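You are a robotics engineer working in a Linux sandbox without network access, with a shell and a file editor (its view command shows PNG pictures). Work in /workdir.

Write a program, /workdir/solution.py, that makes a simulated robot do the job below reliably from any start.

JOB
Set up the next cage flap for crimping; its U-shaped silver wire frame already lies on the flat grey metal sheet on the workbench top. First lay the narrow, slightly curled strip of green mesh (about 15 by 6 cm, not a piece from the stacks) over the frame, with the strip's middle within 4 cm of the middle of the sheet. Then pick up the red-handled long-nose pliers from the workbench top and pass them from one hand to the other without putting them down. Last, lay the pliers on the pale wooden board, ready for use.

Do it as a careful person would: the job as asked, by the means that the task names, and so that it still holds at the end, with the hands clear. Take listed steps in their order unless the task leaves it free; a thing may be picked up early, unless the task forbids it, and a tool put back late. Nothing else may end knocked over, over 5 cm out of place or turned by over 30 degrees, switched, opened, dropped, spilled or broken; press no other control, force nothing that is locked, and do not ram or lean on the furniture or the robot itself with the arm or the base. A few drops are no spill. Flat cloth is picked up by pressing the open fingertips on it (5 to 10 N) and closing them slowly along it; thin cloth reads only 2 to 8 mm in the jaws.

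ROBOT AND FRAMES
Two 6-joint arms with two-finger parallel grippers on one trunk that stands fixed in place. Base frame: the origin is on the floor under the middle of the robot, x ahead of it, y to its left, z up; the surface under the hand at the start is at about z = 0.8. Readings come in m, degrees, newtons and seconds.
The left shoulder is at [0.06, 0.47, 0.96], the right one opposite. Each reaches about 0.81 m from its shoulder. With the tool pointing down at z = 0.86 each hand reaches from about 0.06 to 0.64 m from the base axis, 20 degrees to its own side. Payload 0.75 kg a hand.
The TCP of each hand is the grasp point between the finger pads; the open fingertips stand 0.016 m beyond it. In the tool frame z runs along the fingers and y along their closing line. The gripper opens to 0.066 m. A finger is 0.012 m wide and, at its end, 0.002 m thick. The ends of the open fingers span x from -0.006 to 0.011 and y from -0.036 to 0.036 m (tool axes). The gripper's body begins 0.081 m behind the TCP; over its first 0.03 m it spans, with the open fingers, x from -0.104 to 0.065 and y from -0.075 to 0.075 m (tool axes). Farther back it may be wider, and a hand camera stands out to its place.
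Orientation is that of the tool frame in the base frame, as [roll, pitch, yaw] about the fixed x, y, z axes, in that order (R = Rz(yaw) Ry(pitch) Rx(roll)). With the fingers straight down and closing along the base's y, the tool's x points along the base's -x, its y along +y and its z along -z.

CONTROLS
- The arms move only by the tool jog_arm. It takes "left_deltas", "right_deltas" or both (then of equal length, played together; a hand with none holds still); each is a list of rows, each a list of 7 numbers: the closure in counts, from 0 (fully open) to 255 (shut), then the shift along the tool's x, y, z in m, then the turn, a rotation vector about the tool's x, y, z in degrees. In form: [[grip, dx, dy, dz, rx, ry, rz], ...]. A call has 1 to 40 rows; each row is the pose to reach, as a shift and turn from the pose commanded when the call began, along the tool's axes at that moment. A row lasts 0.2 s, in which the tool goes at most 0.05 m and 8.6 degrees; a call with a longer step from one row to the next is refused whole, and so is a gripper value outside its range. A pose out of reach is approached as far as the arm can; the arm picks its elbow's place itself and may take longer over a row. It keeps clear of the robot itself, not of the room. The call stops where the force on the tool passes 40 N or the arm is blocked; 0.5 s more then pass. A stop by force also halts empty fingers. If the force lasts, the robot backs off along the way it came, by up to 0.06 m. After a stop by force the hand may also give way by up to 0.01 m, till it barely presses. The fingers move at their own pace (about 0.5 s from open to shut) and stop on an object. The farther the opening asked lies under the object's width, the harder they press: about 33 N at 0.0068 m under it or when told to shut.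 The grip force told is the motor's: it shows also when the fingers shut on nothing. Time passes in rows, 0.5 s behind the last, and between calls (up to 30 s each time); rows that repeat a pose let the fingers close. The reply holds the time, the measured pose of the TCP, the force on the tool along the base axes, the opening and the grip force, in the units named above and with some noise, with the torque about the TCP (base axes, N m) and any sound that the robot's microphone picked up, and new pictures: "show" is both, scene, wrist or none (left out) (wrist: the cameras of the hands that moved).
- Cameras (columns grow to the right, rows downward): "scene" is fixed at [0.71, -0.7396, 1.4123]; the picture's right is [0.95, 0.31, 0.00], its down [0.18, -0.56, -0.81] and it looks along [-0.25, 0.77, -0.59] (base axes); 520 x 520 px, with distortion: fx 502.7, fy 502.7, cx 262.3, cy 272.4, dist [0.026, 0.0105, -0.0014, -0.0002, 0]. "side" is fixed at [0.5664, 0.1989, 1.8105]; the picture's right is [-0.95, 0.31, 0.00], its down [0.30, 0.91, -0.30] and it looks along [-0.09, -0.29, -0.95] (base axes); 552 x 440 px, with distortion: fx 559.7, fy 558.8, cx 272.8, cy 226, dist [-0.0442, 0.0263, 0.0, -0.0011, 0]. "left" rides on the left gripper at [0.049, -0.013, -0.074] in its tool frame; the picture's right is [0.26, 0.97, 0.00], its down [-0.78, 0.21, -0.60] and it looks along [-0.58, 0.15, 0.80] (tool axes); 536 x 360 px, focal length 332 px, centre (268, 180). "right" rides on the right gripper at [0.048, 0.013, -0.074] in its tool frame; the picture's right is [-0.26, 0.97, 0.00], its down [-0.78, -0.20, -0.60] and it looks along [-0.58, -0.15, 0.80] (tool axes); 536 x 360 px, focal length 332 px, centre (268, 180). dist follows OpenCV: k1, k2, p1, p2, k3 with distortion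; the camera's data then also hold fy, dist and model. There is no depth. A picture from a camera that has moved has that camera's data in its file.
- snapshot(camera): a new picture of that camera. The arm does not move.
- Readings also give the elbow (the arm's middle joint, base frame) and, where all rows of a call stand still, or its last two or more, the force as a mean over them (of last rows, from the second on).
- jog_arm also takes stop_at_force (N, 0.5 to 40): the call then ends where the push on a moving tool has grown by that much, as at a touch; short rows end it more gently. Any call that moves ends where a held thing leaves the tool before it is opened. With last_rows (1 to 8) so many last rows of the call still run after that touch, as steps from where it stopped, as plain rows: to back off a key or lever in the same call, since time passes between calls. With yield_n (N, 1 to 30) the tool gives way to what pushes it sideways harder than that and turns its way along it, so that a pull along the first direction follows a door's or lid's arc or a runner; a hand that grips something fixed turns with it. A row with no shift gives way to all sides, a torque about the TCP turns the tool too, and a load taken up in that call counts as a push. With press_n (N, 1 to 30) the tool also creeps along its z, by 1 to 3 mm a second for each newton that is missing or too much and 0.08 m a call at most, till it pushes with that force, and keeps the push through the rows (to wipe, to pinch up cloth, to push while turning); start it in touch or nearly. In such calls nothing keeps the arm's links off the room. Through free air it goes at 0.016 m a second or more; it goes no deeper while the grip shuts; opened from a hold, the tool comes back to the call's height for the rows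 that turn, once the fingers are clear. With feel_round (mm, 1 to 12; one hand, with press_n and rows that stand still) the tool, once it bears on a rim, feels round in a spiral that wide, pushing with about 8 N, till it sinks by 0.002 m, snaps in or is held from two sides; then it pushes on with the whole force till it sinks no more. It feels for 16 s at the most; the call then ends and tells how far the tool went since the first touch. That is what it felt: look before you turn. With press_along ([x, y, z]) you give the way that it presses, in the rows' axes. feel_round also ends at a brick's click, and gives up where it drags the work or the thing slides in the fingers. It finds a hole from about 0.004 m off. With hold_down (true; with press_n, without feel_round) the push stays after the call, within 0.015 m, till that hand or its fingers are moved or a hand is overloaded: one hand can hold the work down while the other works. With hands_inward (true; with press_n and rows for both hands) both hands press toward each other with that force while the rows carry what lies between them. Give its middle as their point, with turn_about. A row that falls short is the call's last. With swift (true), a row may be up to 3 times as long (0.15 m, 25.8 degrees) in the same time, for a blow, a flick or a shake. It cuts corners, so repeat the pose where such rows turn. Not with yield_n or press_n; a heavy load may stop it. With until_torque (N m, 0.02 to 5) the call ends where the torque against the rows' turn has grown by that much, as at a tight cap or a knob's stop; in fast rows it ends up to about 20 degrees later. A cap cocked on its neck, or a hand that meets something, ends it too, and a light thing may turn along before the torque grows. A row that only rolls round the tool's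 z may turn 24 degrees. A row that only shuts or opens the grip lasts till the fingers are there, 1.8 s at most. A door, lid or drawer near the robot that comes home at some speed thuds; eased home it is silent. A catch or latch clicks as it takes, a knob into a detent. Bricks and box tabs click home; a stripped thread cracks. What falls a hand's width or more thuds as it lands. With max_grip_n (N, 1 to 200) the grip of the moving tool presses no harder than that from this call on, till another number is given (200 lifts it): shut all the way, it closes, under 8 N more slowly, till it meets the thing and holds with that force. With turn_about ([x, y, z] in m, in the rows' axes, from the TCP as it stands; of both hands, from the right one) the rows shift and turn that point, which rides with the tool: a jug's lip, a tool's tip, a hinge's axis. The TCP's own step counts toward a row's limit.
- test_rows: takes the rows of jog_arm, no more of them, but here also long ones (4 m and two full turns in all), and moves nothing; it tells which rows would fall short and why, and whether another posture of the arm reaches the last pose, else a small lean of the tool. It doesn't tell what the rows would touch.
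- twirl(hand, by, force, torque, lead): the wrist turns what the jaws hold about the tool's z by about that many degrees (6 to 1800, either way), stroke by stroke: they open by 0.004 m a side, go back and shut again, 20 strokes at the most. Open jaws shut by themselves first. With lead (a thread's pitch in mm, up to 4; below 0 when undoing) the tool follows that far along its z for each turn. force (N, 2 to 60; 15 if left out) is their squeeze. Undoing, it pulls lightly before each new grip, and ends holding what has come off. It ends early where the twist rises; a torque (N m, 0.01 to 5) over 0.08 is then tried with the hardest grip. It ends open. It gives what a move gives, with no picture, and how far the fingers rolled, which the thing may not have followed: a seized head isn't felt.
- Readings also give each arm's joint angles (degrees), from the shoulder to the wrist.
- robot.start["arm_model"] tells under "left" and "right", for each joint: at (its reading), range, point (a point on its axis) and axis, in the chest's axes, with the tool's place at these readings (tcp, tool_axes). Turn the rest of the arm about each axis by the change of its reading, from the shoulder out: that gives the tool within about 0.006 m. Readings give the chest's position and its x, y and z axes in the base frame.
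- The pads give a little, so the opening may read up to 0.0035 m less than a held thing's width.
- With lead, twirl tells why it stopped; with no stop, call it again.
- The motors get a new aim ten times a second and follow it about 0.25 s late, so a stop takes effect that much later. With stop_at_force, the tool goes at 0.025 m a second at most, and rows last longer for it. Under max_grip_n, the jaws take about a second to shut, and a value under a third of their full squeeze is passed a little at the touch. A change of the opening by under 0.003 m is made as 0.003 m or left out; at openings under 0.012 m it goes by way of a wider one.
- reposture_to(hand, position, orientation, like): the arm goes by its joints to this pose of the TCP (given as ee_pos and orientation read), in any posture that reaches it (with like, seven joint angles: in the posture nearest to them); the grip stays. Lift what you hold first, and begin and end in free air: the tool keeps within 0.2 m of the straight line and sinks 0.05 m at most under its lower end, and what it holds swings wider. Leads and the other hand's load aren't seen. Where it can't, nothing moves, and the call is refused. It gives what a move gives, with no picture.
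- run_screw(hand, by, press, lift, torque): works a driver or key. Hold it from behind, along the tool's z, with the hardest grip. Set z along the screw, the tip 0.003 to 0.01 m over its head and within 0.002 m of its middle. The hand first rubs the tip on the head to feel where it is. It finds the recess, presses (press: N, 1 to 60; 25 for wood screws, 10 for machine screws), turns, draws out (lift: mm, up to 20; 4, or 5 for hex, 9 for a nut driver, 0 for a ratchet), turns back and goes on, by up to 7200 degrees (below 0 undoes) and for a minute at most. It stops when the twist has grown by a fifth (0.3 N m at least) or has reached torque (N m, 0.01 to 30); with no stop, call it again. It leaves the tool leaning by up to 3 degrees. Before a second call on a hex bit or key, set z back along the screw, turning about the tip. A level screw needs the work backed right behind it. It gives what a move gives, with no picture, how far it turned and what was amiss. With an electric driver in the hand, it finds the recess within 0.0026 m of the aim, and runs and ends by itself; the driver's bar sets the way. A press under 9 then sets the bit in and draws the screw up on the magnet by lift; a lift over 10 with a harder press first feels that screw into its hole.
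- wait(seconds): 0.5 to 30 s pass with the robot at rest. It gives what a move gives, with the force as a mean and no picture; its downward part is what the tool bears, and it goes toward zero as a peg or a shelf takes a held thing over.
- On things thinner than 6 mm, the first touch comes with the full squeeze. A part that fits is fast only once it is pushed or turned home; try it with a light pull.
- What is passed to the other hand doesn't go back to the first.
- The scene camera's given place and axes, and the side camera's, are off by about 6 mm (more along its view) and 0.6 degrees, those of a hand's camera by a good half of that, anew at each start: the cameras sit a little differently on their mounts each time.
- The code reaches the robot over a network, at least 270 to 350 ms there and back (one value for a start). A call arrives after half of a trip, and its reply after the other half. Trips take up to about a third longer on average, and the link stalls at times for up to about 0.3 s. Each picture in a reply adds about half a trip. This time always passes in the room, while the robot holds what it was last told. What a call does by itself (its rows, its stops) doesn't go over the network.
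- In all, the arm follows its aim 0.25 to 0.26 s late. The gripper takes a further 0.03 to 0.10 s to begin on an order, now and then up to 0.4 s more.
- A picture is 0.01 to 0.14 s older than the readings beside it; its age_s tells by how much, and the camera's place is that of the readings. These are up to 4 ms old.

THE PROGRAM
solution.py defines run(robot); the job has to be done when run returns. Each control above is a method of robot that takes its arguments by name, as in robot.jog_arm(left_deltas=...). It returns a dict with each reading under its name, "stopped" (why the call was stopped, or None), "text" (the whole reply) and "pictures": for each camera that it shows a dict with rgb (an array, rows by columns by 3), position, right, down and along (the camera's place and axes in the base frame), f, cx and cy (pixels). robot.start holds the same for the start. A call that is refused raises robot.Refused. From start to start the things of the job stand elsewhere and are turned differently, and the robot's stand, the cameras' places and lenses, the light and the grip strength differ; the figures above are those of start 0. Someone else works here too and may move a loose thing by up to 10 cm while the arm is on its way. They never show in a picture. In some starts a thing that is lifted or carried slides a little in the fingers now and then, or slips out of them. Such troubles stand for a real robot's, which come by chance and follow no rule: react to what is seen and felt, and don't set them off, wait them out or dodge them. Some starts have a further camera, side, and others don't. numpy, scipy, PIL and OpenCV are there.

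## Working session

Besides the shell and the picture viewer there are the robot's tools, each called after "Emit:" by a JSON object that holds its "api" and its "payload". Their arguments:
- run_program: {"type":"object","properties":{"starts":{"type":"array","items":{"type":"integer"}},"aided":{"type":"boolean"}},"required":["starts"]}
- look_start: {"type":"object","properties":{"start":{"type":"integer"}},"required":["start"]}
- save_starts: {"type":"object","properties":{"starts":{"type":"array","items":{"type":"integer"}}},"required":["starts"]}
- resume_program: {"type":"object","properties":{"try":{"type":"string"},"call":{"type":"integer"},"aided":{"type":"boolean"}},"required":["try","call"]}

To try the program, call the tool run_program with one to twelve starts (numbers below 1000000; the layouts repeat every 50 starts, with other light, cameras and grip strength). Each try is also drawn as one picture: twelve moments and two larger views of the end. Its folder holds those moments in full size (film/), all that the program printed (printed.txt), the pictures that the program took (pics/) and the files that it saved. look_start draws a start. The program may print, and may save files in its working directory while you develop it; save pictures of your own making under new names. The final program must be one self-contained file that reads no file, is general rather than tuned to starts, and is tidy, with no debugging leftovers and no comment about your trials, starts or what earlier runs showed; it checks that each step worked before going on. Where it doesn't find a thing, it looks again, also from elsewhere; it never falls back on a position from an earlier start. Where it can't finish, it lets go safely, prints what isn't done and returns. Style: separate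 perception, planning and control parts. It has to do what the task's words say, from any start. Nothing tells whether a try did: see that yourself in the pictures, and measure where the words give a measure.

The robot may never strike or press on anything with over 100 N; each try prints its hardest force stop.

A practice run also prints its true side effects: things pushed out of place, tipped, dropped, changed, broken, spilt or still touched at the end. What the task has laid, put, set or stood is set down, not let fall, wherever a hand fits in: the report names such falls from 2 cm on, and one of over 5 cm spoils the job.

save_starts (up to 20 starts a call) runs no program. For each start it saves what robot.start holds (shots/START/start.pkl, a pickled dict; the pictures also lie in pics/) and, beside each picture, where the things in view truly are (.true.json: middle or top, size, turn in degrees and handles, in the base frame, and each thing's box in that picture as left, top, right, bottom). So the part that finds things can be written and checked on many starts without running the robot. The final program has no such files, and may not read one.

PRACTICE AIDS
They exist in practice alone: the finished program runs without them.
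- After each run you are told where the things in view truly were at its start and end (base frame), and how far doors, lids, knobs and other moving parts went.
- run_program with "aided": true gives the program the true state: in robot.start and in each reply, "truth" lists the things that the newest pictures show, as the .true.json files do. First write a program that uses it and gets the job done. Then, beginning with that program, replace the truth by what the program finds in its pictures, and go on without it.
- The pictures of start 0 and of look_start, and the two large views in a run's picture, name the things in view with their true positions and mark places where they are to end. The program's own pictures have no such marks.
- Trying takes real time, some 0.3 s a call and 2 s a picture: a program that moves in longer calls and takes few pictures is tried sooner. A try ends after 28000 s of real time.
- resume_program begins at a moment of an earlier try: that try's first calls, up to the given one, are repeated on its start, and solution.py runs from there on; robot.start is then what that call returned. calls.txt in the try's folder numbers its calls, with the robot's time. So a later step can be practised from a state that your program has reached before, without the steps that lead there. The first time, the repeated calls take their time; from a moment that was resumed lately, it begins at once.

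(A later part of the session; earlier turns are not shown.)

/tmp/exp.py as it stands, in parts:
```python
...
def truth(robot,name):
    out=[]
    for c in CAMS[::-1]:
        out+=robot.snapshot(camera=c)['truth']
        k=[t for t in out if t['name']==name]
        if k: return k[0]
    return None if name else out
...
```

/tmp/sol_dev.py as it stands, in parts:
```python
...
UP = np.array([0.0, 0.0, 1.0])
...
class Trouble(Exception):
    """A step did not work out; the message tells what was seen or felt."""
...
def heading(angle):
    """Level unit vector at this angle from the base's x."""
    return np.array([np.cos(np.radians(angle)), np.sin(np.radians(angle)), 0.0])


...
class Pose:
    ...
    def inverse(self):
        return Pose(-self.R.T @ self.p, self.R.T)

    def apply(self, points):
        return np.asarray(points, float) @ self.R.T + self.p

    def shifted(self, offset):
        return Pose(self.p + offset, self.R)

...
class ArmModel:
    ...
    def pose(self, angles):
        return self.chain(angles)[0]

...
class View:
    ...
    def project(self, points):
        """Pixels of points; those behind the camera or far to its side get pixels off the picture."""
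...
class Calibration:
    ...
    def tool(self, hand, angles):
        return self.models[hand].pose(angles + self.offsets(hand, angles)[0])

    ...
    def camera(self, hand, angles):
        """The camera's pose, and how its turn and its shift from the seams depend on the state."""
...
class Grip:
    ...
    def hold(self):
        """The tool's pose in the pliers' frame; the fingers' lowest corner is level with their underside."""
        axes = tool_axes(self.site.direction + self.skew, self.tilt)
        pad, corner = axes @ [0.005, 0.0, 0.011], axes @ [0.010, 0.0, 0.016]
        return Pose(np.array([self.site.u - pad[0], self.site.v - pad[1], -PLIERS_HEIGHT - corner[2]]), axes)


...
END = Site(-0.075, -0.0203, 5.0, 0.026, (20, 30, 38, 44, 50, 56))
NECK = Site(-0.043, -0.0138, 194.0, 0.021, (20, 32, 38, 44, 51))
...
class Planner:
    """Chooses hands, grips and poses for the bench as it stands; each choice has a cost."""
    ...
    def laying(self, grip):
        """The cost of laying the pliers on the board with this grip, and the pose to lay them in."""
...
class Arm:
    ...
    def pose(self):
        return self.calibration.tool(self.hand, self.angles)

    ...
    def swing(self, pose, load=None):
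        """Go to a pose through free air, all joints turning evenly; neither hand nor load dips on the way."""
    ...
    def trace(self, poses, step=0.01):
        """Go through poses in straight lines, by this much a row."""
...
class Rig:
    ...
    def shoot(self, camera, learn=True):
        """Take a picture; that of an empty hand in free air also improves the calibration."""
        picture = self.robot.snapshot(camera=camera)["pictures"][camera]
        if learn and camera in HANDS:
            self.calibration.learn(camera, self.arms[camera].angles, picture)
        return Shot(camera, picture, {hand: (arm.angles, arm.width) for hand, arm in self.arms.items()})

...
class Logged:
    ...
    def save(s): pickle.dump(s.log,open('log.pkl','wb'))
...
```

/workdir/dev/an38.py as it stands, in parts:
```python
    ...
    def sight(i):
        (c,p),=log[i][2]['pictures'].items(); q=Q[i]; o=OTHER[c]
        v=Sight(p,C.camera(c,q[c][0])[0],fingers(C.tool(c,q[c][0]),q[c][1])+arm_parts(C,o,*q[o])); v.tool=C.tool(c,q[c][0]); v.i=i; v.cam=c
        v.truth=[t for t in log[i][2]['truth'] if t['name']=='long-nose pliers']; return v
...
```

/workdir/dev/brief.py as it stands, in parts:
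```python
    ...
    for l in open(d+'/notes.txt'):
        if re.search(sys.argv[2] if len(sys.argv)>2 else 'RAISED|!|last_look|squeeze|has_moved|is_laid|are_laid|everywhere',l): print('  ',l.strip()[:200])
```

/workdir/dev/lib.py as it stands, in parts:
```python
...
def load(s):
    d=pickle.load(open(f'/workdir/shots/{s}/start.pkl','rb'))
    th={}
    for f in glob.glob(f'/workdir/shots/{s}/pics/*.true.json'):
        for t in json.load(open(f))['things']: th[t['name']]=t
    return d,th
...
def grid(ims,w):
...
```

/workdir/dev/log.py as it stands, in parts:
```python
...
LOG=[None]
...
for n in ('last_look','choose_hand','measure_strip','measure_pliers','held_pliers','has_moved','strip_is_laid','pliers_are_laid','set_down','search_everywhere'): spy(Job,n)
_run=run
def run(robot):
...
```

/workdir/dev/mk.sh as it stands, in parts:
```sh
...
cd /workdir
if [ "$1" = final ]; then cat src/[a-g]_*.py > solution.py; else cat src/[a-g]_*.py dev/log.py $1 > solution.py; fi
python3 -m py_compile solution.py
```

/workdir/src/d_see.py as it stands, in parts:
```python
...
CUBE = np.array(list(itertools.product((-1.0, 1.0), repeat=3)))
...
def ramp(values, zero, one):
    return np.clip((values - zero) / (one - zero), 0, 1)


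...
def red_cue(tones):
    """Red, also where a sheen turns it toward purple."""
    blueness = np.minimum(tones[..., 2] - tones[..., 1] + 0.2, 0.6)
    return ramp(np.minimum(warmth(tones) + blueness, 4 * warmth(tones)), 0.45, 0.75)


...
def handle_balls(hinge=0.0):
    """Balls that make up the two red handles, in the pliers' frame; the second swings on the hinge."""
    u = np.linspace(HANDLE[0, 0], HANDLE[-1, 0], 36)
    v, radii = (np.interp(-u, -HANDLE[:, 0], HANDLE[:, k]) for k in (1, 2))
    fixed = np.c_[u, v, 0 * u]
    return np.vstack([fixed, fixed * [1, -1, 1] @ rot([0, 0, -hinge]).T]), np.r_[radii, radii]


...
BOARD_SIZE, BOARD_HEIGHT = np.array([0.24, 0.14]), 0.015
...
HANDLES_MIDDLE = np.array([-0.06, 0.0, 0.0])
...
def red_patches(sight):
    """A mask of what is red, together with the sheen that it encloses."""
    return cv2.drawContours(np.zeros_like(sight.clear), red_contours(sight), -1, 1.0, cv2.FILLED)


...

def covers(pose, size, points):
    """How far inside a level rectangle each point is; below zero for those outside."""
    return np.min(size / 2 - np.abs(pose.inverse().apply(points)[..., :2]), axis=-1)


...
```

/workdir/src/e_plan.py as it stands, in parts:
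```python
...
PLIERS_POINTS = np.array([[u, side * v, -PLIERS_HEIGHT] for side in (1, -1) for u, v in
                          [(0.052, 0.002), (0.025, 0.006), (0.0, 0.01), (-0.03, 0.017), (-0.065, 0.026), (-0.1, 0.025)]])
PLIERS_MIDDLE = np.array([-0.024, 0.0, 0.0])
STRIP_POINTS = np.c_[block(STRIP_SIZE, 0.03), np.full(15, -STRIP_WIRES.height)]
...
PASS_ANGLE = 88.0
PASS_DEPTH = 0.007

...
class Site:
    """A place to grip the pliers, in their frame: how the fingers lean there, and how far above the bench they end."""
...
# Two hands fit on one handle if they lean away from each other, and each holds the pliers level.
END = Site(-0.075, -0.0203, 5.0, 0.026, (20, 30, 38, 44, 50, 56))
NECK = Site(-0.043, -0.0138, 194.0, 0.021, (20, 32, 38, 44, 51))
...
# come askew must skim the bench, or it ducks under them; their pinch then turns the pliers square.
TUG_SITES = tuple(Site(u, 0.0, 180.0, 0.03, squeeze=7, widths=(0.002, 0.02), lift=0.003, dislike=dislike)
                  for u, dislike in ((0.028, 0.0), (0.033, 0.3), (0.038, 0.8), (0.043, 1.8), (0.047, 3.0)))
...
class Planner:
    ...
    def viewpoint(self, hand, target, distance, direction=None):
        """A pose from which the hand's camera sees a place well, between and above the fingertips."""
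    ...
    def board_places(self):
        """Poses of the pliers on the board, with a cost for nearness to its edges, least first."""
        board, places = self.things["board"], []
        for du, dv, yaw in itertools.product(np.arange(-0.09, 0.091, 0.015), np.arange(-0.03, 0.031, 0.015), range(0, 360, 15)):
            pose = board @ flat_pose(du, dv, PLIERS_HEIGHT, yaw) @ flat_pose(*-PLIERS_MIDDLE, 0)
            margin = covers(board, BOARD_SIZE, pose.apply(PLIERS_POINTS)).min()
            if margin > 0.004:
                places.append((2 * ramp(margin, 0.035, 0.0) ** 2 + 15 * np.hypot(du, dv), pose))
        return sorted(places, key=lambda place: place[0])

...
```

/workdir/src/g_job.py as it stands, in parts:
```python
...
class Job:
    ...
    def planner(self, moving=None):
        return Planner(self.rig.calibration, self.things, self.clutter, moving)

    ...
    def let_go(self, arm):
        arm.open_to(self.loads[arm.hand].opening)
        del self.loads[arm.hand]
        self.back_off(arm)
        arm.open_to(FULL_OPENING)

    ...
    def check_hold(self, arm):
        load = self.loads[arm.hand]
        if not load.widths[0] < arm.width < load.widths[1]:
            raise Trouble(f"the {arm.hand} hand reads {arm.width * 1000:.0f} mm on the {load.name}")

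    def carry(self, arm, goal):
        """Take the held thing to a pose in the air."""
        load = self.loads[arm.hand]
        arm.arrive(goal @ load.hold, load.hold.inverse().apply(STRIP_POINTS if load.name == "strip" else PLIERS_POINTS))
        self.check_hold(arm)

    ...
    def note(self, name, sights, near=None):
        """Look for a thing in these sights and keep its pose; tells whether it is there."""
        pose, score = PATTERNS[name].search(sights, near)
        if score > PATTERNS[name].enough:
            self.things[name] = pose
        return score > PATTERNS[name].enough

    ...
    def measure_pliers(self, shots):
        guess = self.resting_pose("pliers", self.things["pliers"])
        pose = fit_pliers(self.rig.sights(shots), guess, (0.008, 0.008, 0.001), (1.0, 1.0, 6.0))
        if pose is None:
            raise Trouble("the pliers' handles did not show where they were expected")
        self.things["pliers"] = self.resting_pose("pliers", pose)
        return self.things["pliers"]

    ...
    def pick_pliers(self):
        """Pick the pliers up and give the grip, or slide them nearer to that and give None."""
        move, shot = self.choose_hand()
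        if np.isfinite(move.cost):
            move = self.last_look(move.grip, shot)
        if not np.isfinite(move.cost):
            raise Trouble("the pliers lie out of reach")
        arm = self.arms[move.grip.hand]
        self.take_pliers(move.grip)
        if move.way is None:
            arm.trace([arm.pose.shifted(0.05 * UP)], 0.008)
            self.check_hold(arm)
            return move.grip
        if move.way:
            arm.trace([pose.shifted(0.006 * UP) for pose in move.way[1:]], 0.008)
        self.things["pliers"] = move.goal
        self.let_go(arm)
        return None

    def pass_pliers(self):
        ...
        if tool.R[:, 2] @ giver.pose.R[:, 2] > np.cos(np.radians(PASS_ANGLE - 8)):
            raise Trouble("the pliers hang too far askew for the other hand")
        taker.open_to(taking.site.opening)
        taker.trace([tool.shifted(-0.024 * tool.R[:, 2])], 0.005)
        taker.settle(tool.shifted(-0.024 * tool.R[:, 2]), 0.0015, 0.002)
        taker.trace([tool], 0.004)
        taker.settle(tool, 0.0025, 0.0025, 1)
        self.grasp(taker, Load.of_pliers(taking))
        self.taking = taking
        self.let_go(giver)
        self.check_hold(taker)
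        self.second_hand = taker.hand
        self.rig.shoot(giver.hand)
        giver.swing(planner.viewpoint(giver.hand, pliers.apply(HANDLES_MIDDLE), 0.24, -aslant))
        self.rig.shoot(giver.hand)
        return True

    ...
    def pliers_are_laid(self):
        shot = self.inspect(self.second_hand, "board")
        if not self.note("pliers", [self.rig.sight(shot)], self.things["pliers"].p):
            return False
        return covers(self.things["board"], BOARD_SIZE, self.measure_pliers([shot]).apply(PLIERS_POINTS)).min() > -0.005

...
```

```bash
cd /workdir && cat dev/plan.py; cat > dev/an40.py <<'E'
exec(open('/workdir/dev/off.py').read())
def swing_in_grip(before, after, pliers, tool):
    rows, columns = np.nonzero(red_patches(before)[::3, ::3])
    rays = before.rays(3.0 * np.c_[columns, rows])
    normal = pliers.R[:, 2]
    points = before.pose.p + rays * ((pliers.p - before.pose.p) @ normal / (rays @ normal))[:, None]
    return points
def droop(before,after,hold):
    pts=handle_balls()[0]
    return 0
out=pickle.load(open('/tmp/passes.pkl','rb')); rows=[]
import re
for d,l,vs in out:
    for v in vs: v.tones=v.tones.astype(np.float32)
    far,mid,near,shut,after=vs
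    a,b=red_patches(shut)>0,red_patches(after)>0
    t=[v.truth[0]['tilt'] if v.truth else -1 for v in (near,shut,after)]
    rows.append((t[2]-t[1],f"{d} {'END ' if 'NECK' in l else 'NECK'} {t} n {a.sum()} {b.sum()} iou {(a&b).sum()/max((a|b).sum(),1):.2f}"))
for r in sorted(rows): print(r[1])
ims=[]
for d,l,vs in [o for o in out if 'END' in o[1]][:4]:
    ims+=[np.where((red_patches(v)>0)[...,None],255-v.rgb//3,v.rgb)[::2,::2] for v in vs]
lib.save('/workdir/m1.png',lib.grid(ims,5))
E
python3 dev/an40.py
```

```text
exec(open('dev/off.py').read())
def things_of(th):
    f=lambda n,z,d=0: flat_pose(*th[n]['centre'][:2],z,th[n]['yaw']+d)
    return dict(sheet=f('zinc sheet',0.802,90),board=f('cage base board',0.815),strip=f(STRIP_NAME,0.8133),pliers=true_pliers(th))
G=bench_grid(*BENCH_AREA,MAP_STEP/3)[::3,::3]
def fake_clutter(sh):
    h=np.zeros(G.shape[:2]); X=G[...,:2]-sh.p[:2]
    def seg(a,b,r,z):
        a,b=np.array(a),np.array(b);t=np.clip((X-a)@(b-a)/((b-a)@(b-a)+1e-12),0,1); m=np.linalg.norm(X-a-t[...,None]*(b-a),axis=-1)<r; h[m]=np.maximum(h[m],z)
    seg((0.02,0.06),(0.17,0.085),0.003,0.004); seg((0.179,-0.2),(0.3,-0.28),0.035,.25); seg((0.447,-0.017),(0.6,-0.05),0.08,.25); seg((0.36,0.363),(0.42,0.37),0.05,.25); seg((0.17,0.40),(0.27,0.54),0.025,.25);seg((0.24,0.58),(0.33,0.66),0.05,.25)
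    return h
def nm(g): return f"{g.hand[0]} {'END' if g.site==END else 'NECK' if g.site==NECK else str(round(g.site.u*1e3))+'+'*(g.site.v>0)} t{g.tilt} k{g.skew}"
if __name__=='__main__':
  for s in eval(sys.argv[1]):
    d,th=lib.load(s); C=Calibration(d,{h:ArmModel(d,h) for h in HANDS}); T=things_of(th); cl=fake_clutter(T['sheet']); o=f'{s:2d}'; t0=time.time()
    try:
        for k in range(3):
            goal=T['sheet']@flat_pose(-0.01,0.01,0.015,5); h,hold,P=Planner(C,T,cl).strip_move(goal)
            o+=f" s{h[0]}"; T['strip']=P
            if np.linalg.norm(P.p-goal.p)<0.001: break
        hands={'left':0,'right':0}
        for k in range(5):
            pl=Planner(C,T,cl); m=cheapest(replace(m,cost=m.cost+d) for h,d in hands.items() for m in [pl.pliers_move(h,True)])
            if m.grip is None: raise Trouble('no reach')
            g,way=m.grip,m.way; q=C.readings_for(g.hand,T['pliers']@g.hold)
            o+=f" | {nm(g)} e{q[2]:.0f} p{q[4]:.0f} c{m.cost:.1f}"; hands={g.hand:0,OTHER[g.hand]:6}
            if way is None: break
            w=way[-1]; P=m.goal; o+=f" ->{np.linalg.norm(P.p-T['pliers'].p)*100:.0f}cm {wrap(P.yaw-T['pliers'].yaw):+.0f} t{np.degrees(np.arccos(-w.R[2,2])):.0f}"; T['pliers']=P
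        c,t=pl.taking(g); Q=pl.meeting(g,t); c,B=pl.laying(t)
        o+=f" || t{t.tilt} lay {c:.1f} e{C.readings_for(t.hand,B@t.hold)[2]:.0f} m{covers(T['board'],BOARD_SIZE,B.apply(PLIERS_POINTS)).min()*1e3:.0f}"
    except Trouble as e: o+=' FAIL '+str(e)
    print(o,f'{time.time()-t0:.0f}s',flush=True)
/052_start7 END  [1, 1, 0] n 5098 5767 iou 0.79
053_start22 END  [1, 1, 0] n 484 463 iou 0.96
/052_start7 END  [1, 1, 1] n 4301 4475 iou 0.86
/052_start7 END  [1, 1, 1] n 4397 5114 iou 0.74
/052_start7 END  [1, 2, 2] n 3800 4324 iou 0.86
/052_start8 END  [1, 1, 1] n 4153 4912 iou 0.81
/053_start8 END  [1, 1, 1] n 4780 5888 iou 0.76
/053_start8 NECK [17, 18, 18] n 1995 2090 iou 0.93
/053_start8 NECK [5, 5, 5] n 2623 2454 iou 0.90
053_start22 END  [1, 1, 1] n 5393 5234 iou 0.93
053_start22 NECK [14, 14, 14] n 1778 2067 iou 0.79
/052_start8 END  [1, 1, 2] n 1118 1346 iou 0.82
/053_start8 END  [1, 1, 2] n 3184 3842 iou 0.73
/053_start8 NECK [6, 7, 8] n 2320 2521 iou 0.81
053_start22 NECK [12, 12, 13] n 1127 1291 iou 0.58
053_start22 NECK [7, 8, 10] n 1680 2419 iou 0.42
/052_start7 END  [1, 1, 4] n 4246 5090 iou 0.65
/052_start8 END  [1, 1, 4] n 3250 4384 iou 0.56
/052_start8 END  [1, 1, 4] n 4413 5785 iou 0.61
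/053_start8 NECK [14, 14, 17] n 2792 3699 iou 0.60
/053_start8 NECK [6, 7, 10] n 3338 3356 iou 0.72
/052_start7 END  [1, 1, 9] n 755 289 iou 0.29
053_start22 END  [0, 0, 13] n 4303 4204 iou 0.47
/052_start7 END  [1, 1, 15] n 4213 5694 iou 0.38
/052_start8 END  [1, 1, 16] n 4400 6146 iou 0.27
053_start22 END  [1, 1, 18] n 5479 1578 iou 0.26
/052_start8 END  [1, 1, 19] n 3919 6206 iou 0.32
/053_start8 END  [1, 1, 19] n 2768 2296 iou 0.29
/053_start8 END  [1, 0, 19] n 3758 5836 iou 0.44
/053_start8 END  [8, 8, 29] n 2905 5350 iou 0.28
/052_start7 END  [2, 2, 26] n 1437 2836 iou 0.25
/053_start8 END  [1, 1, 26] n 2169 4395 iou 0.34
053_start22 END  [1, 1, 27] n 806 1690 iou 0.23
/053_start8 END  [1, 1, 28] n 2603 379 iou 0.01
/053_start8 END  [1, 1, 28] n 2974 4885 iou 0.23
053_start22 END  [1, 1, 28] n 3304 1650 iou 0.30
053_start22 END  [1, 1, 28] n 910 326 iou 0.15
053_start22 END  [1, 1, 29] n 1098 355 iou 0.15
```

View /workdir/m1.png

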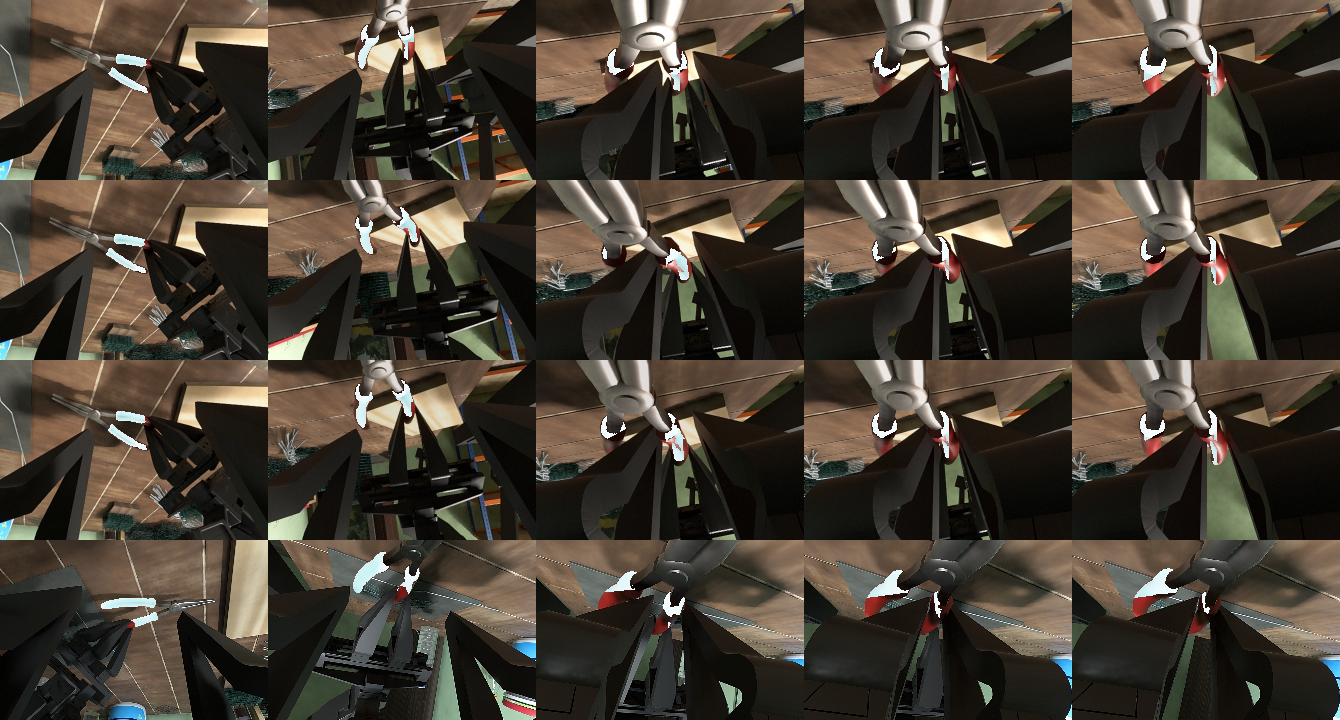

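```bash
cd /workdir && cat > dev/an40.py <<'E'
exec(open('/workdir/dev/off.py').read())
def overlap(before, after, pliers):
    around = (handle_balls()[0][:, None] + 0.012 * CUBE).reshape(-1, 3)
    near = cv2.fillConvexPoly(np.zeros_like(before.clear), cv2.convexHull(before.project(pliers.apply(around)).astype(np.int32)), 1)
    one, other = ((red_cue(sight.tones) > 0.5) & (near > 0) for sight in (before, after))
    return (one & other).sum() / max((one | other).sum(), 1), one,other,near
out=pickle.load(open('/tmp/passes.pkl','rb')); rows=[]; ims=[]
for d,l,vs in out:
    for v in vs: v.tones=v.tones.astype(np.float32)
    far,mid,near,shut,after=vs
    g=Grip('left',END if 'NECK' in l else NECK,44)
    o,a,b,n=overlap(shut,after,shut.tool.shifted(0.003*UP)@g.hold.inverse())
    t=[v.truth[0]['tilt'] if v.truth else -1 for v in (near,shut,after)]
    rows.append((t[2]-t[1],f"{'E' if 'NECK' in l else 'N'}{t[2]-t[1]}:{o:.2f}"))
    if len(rows)%4==0: ims.append(np.dstack([a*255,b*255,n*60]).astype(np.uint8)[::2,::2])
print(*[r[1] for r in sorted(rows)])
lib.save('/workdir/m1.png',lib.grid(ims,5))
E
python3 dev/an40.py; time python3 dev/plan.py 'range(1,40)'
```

```text
E-1:0.77 E-1:0.92 E0:0.73 E0:0.77 E0:0.77 E0:0.81 E0:0.83 E0:0.91 N0:0.72 N0:0.88 N0:0.89 E1:0.69 E1:0.84 N1:0.67 N1:0.79 N2:0.49 E3:0.53 E3:0.57 E3:0.63 N3:0.64 N3:0.65 E8:0.52 E13:0.44 E14:0.30 E15:0.23 E17:0.37 E18:0.27 E18:0.28 E19:0.33 E21:0.30 E24:0.29 E25:0.37 E26:0.41 E27:0.23 E27:0.25 E27:0.35 E27:0.40 E28:0.34
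 1 sr | r END t44 k0.0 e25 p58 c2.6 || t44 lay 1.2 e125 m26 1s
 2 sr | r END t56 k0.0 e31 p42 c2.4 || t44 lay 1.0 e122 m44 12s
 3 sr | l END t38 k0.0 e63 p27 c4.5 || t51 lay 1.4 e38 m31 2s
 4 sr | r NECK t51 k0.0 e31 p33 c2.3 || t44 lay 1.1 e130 m44 1s
 5 sr | r END t44 k0.0 e58 p44 c1.1 || t44 lay 1.0 e121 m44 1s
 6 sr | l NECK t38 k0.0 e44 p32 c1.7 || t50 lay 1.2 e39 m26 1s
 7 sr | l 11 t38 k30 e37 p39 c6.5 ->7cm +51 t38 | l NECK t44 k0.0 e43 p32 c1.5 || t44 lay 1.4 e41 m25 2s
 8 sr | l 11 t54 k-20 e30 p26 c7.3 ->12cm -18 t45 | l NECK t44 k0.0 e46 p40 c2.2 || t44 lay 2.1 e39 m10 2s
 9 sr | l 11 t57 k0 e27 p17 c6.7 ->12cm +14 t35 | l NECK t44 k0.0 e44 p34 c1.0 || t44 lay 0.9 e44 m44 3s
10 sr | r END t44 k0.0 e40 p39 c1.3 || t44 lay 1.1 e118 m26 1sTraceback (most recent call last):
  File "/workdir/dev/plan.py", line 28, in <module>
    w=way[-1]; P=m.goal; o+=f" ->{np.linalg.norm(P.p-T['pliers'].p)*100:.0f}cm {wrap(P.yaw-T['pliers'].yaw):+.0f} t{np.degrees(np.arccos(-w.R[2,2])):.0f}"; T['pliers']=P
      ~~~^^^^
IndexError: list index out of range

real	0m26.922s
user	0m26.266s
sys	0m0.494s
```

```bash
cd /workdir && python3 - <<'E'
s=open('dev/plan.py').read()
s=s.replace("w=way[-1];","w=way[-1] if way else T['pliers']@g.hold;")
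s=s.replace("    except Trouble as e: o+=' FAIL '","""        if t.hand=='right':
            ok=[np.isfinite(Planner(C,dict(T,board=T['board'].shifted(r*heading(a))),cl).laying(t)[0]) for r in (0.06,0.1) for a in (0,45,90,135)]
            o+=' RIGHT '+''.join('.' if k else 'X' for k in ok)+f" board {T['board'].p[:2].round(2).tolist()} {T['board'].yaw:.0f}"
    except Trouble as e: o+=' FAIL '""")
open('dev/plan.py','w').write(s)
E
(python3 dev/plan.py 'range(1,21)' > /tmp/p1.txt &  python3 dev/plan.py 'range(21,40)' > /tmp/p2.txt; wait); cat /tmp/p1.txt /tmp/p2.txt | grep -E 'RIGHT|FAIL' | sed 's/k0.0 //g'
```

```text
 3 sr | l END t38 e63 p27 c4.5 || t51 lay 1.4 e38 m31 RIGHT .....XX. board [0.35, 0.19] 88 3s
 6 sr | l NECK t38 e44 p32 c1.7 || t50 lay 1.2 e39 m26 RIGHT .....XX. board [0.36, 0.23] -86 1s
 7 sr | l 11 t38 k30 e37 p39 c6.5 ->7cm +51 t38 | l NECK t44 e43 p32 c1.5 || t44 lay 1.4 e41 m25 RIGHT .XX..XX. board [0.4, 0.23] 78 3s
 8 sr | l 11 t54 k-20 e30 p26 c7.3 ->12cm -18 t45 | l NECK t44 e46 p40 c2.2 || t44 lay 2.1 e39 m10 RIGHT .XX..XXX board [0.38, 0.2] 0 2s
 9 sr | l 11 t57 k0 e27 p17 c6.7 ->12cm +14 t35 | l NECK t44 e44 p34 c1.0 || t44 lay 0.9 e44 m44 RIGHT ........ board [0.35, 0.16] 96 3s
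11 sr | l 33 t54 k20 e29 p20 c14.0 ->1cm +20 t54 | l 33 t54 k0 e29 p20 c12.1 ->6cm +0 t45 | l 11 t44 k0 e38 p27 c4.1 ->8cm +1 t35 | l NECK t44 e43 p32 c1.3 || t44 lay 1.2 e38 m26 RIGHT .....XX. board [0.35, 0.24] 82 5s
24 sr | l -86 t44 k20 e33 p41 c8.4 ->3cm +38 t44 | l END t44 e43 p25 c1.9 || t51 lay 1.4 e39 m26 RIGHT .....XX. board [0.35, 0.19] -97 8s
31 sr | l END t38 e37 p57 c4.2 || t51 lay 1.5 e37 m31 RIGHT ..X..XX. board [0.38, 0.15] 0 3s
32 sr | l NECK t44 e32 p41 c3.4 || t44 lay 0.9 e53 m44 RIGHT ........ board [0.3, 0.2] -91 5s
35 sr | l 11 t44 k0 e43 p37 c3.3 ->6cm -7 t44 | l NECK t44 e46 p40 c1.1 || t44 lay 1.0 e48 m44 RIGHT .....XX. board [0.31, 0.24] -120 3s
39 sr | l -86 t38 k0 e31 p38 c7.4 ->28cm +98 t25 | l NECK t44 e71 p57 c1.9 || t50 lay 1.5 e40 m29 RIGHT .XX..XX. board [0.33, 0.27] 70 7s
```

```bash
cd /workdir && rm -rf src_v6 && cp -r src src_v6 && python3 - <<'E'
def sub(f,a,b):
    s=open(f).read(); assert s.count(a)==1,(f,a,s.count(a)); open(f,'w').write(s.replace(a,b))
sub('src/d_see.py','''def covers(pose, size, points):''','''def handles_overlap(before, after, pliers):
    """How well the red handles coincide in two sights of the hand that holds them, from 0 to 1."""
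    hull = before.project(pliers.apply((handle_balls()[0][:, None] + 0.012 * CUBE).reshape(-1, 3)))
    around = cv2.fillConvexPoly(np.zeros_like(before.clear), cv2.convexHull(hull.astype(np.int32)), 1) > 0
    one, other = ((red_cue(sight.tones) > 0.5) & around for sight in (before, after))
    return (one & other).sum() / max((one | other).sum(), 1)


def covers(pose, size, points):''')
sub('src/e_plan.py','PASS_DEPTH = 0.007','PASS_DEPTH = 0.003')
sub('src/e_plan.py','END = Site(-0.075, -0.0203, 5.0,','END = Site(-0.072, -0.0204, 3.0,')
sub('src/e_plan.py','widths=(0.002, 0.02), lift=0.003,','widths=(0.002, 0.02), lift=0.004,')
sub('src/e_plan.py','''PLIERS_MIDDLE = np''','''PLIERS_BULK = PLIERS_POINTS[PLIERS_POINTS[:, 0] > -0.07]
PLIERS_MIDDLE = np''')
sub('src/e_plan.py','''        """Poses of the pliers on the board, with a cost for nearness to its edges, least first."""''','''        """Poses of the pliers on the board, least cost first; only the handles' tails may overhang, at a high cost."""''')
sub('src/e_plan.py','''np.arange(-0.09, 0.091, 0.015), np.arange(-0.03, 0.031, 0.015), range(0, 360, 15)):''','''np.arange(-6, 7) * 0.015, np.arange(-3, 4) * 0.015, range(0, 360, 15)):''')
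sub('src/e_plan.py','''            if margin > 0.004:
                places.append((2 * ramp(margin, 0.035, 0.0) ** 2 + 15 * np.hypot(du, dv), pose))''','''            if covers(board, BOARD_SIZE, pose.apply(PLIERS_BULK)).min() > 0.003:
                cost = 2 * ramp(margin, 0.035, 0.0) ** 2 + 8 * ramp(margin, 0.006, -0.03) + 15 * np.hypot(du, dv)
                places.append((cost, pose))''')
sub('src/g_job.py','''    def carry(self, arm, goal):''','''    def check_level(self, arm, before):
        """Check that the pliers have not tipped in the fingers since this shot of the hand's camera."""
        self.check_hold(arm)
        sights = self.rig.sights([before, self.rig.shoot(arm.hand, learn=False)])
        tool = self.rig.calibration.tool(arm.hand, before.postures[arm.hand][0])
        if handles_overlap(*sights, tool @ self.loads[arm.hand].hold.inverse()) < 0.47:
            raise Trouble(f"the pliers shifted in the {arm.hand} hand")

    def carry(self, arm, goal):''')
sub('src/g_job.py','''            arm.trace([arm.pose.shifted(0.05 * UP)], 0.008)
            self.check_hold(arm)
''','''            lying = self.rig.shoot(arm.hand, learn=False)
            arm.trace([arm.pose.shifted(0.045 * UP)], 0.008)
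            self.check_level(arm, lying)
''')
sub('src/g_job.py','''        self.taking = taking
        self.let_go(giver)
        self.check_hold(taker)
        self.second_hand = taker.hand
        self.rig.shoot(giver.hand)
        giver.swing(planner.viewpoint(giver.hand, pliers.apply(HANDLES_MIDDLE), 0.24, -aslant))
        self.rig.shoot(giver.hand)
''','''        shared = self.rig.shoot(taker.hand, learn=False)
        self.let_go(giver)
        self.check_hold(taker)
        self.second_hand, self.taking = taker.hand, taking
        self.check_level(taker, shared)
''')
sub('src/g_job.py','''self.measure_pliers([shot]).apply(PLIERS_POINTS)).min() > -0.005''','''self.measure_pliers([shot]).apply(PLIERS_BULK)).min() > -0.005''')
sub('dev/log.py','''_run=run''','''_ho=handles_overlap
def handles_overlap(*a):
    r=_ho(*a); note(len(LOG[0].log)-1,'overlap',f'{r:.2f}'); return r
_run=run''')
sub('dev/brief.py','RAISED|!|last_look|squeeze|has_moved|is_laid|are_laid|everywhere','RAISED|!|meeting|squeeze|overlap|moved.*True|laid -> False|everywhere')
E
dev/mk.sh; python3 dev/plan.py '[3,7,8,31,39]' | sed 's/k0.0 //g'
```

```text
 3 sr | l END t38 e62 p29 c4.5 || t51 lay 1.4 e38 m31 RIGHT .....XX. board [0.35, 0.19] 88 3s
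 7 sr | l 11 t38 k30 e37 p39 c6.5 ->7cm +51 t38 | l NECK t44 e43 p32 c1.5 || t44 lay 1.4 e40 m25 RIGHT .....XX. board [0.4, 0.23] 78 3s
 8 sr | l 11 t54 k-20 e30 p26 c7.5 ->12cm -18 t45 | l NECK t44 e46 p40 c2.3 || t44 lay 2.2 e36 m10 RIGHT .....XX. board [0.38, 0.2] 0 3s
31 sr | r 11 t50 k-10 e36 p45 c4.2 ->6cm -28 t50 | r NECK t44 e43 p38 c1.1 || t44 lay 0.9 e104 m44 7s
39 sr | l -86 t38 k0 e31 p38 c7.4 ->28cm +98 t25 | l NECK t44 e71 p57 c1.9 || t50 lay 1.5 e39 m25 RIGHT .....XX. board [0.33, 0.27] 70 6s
```

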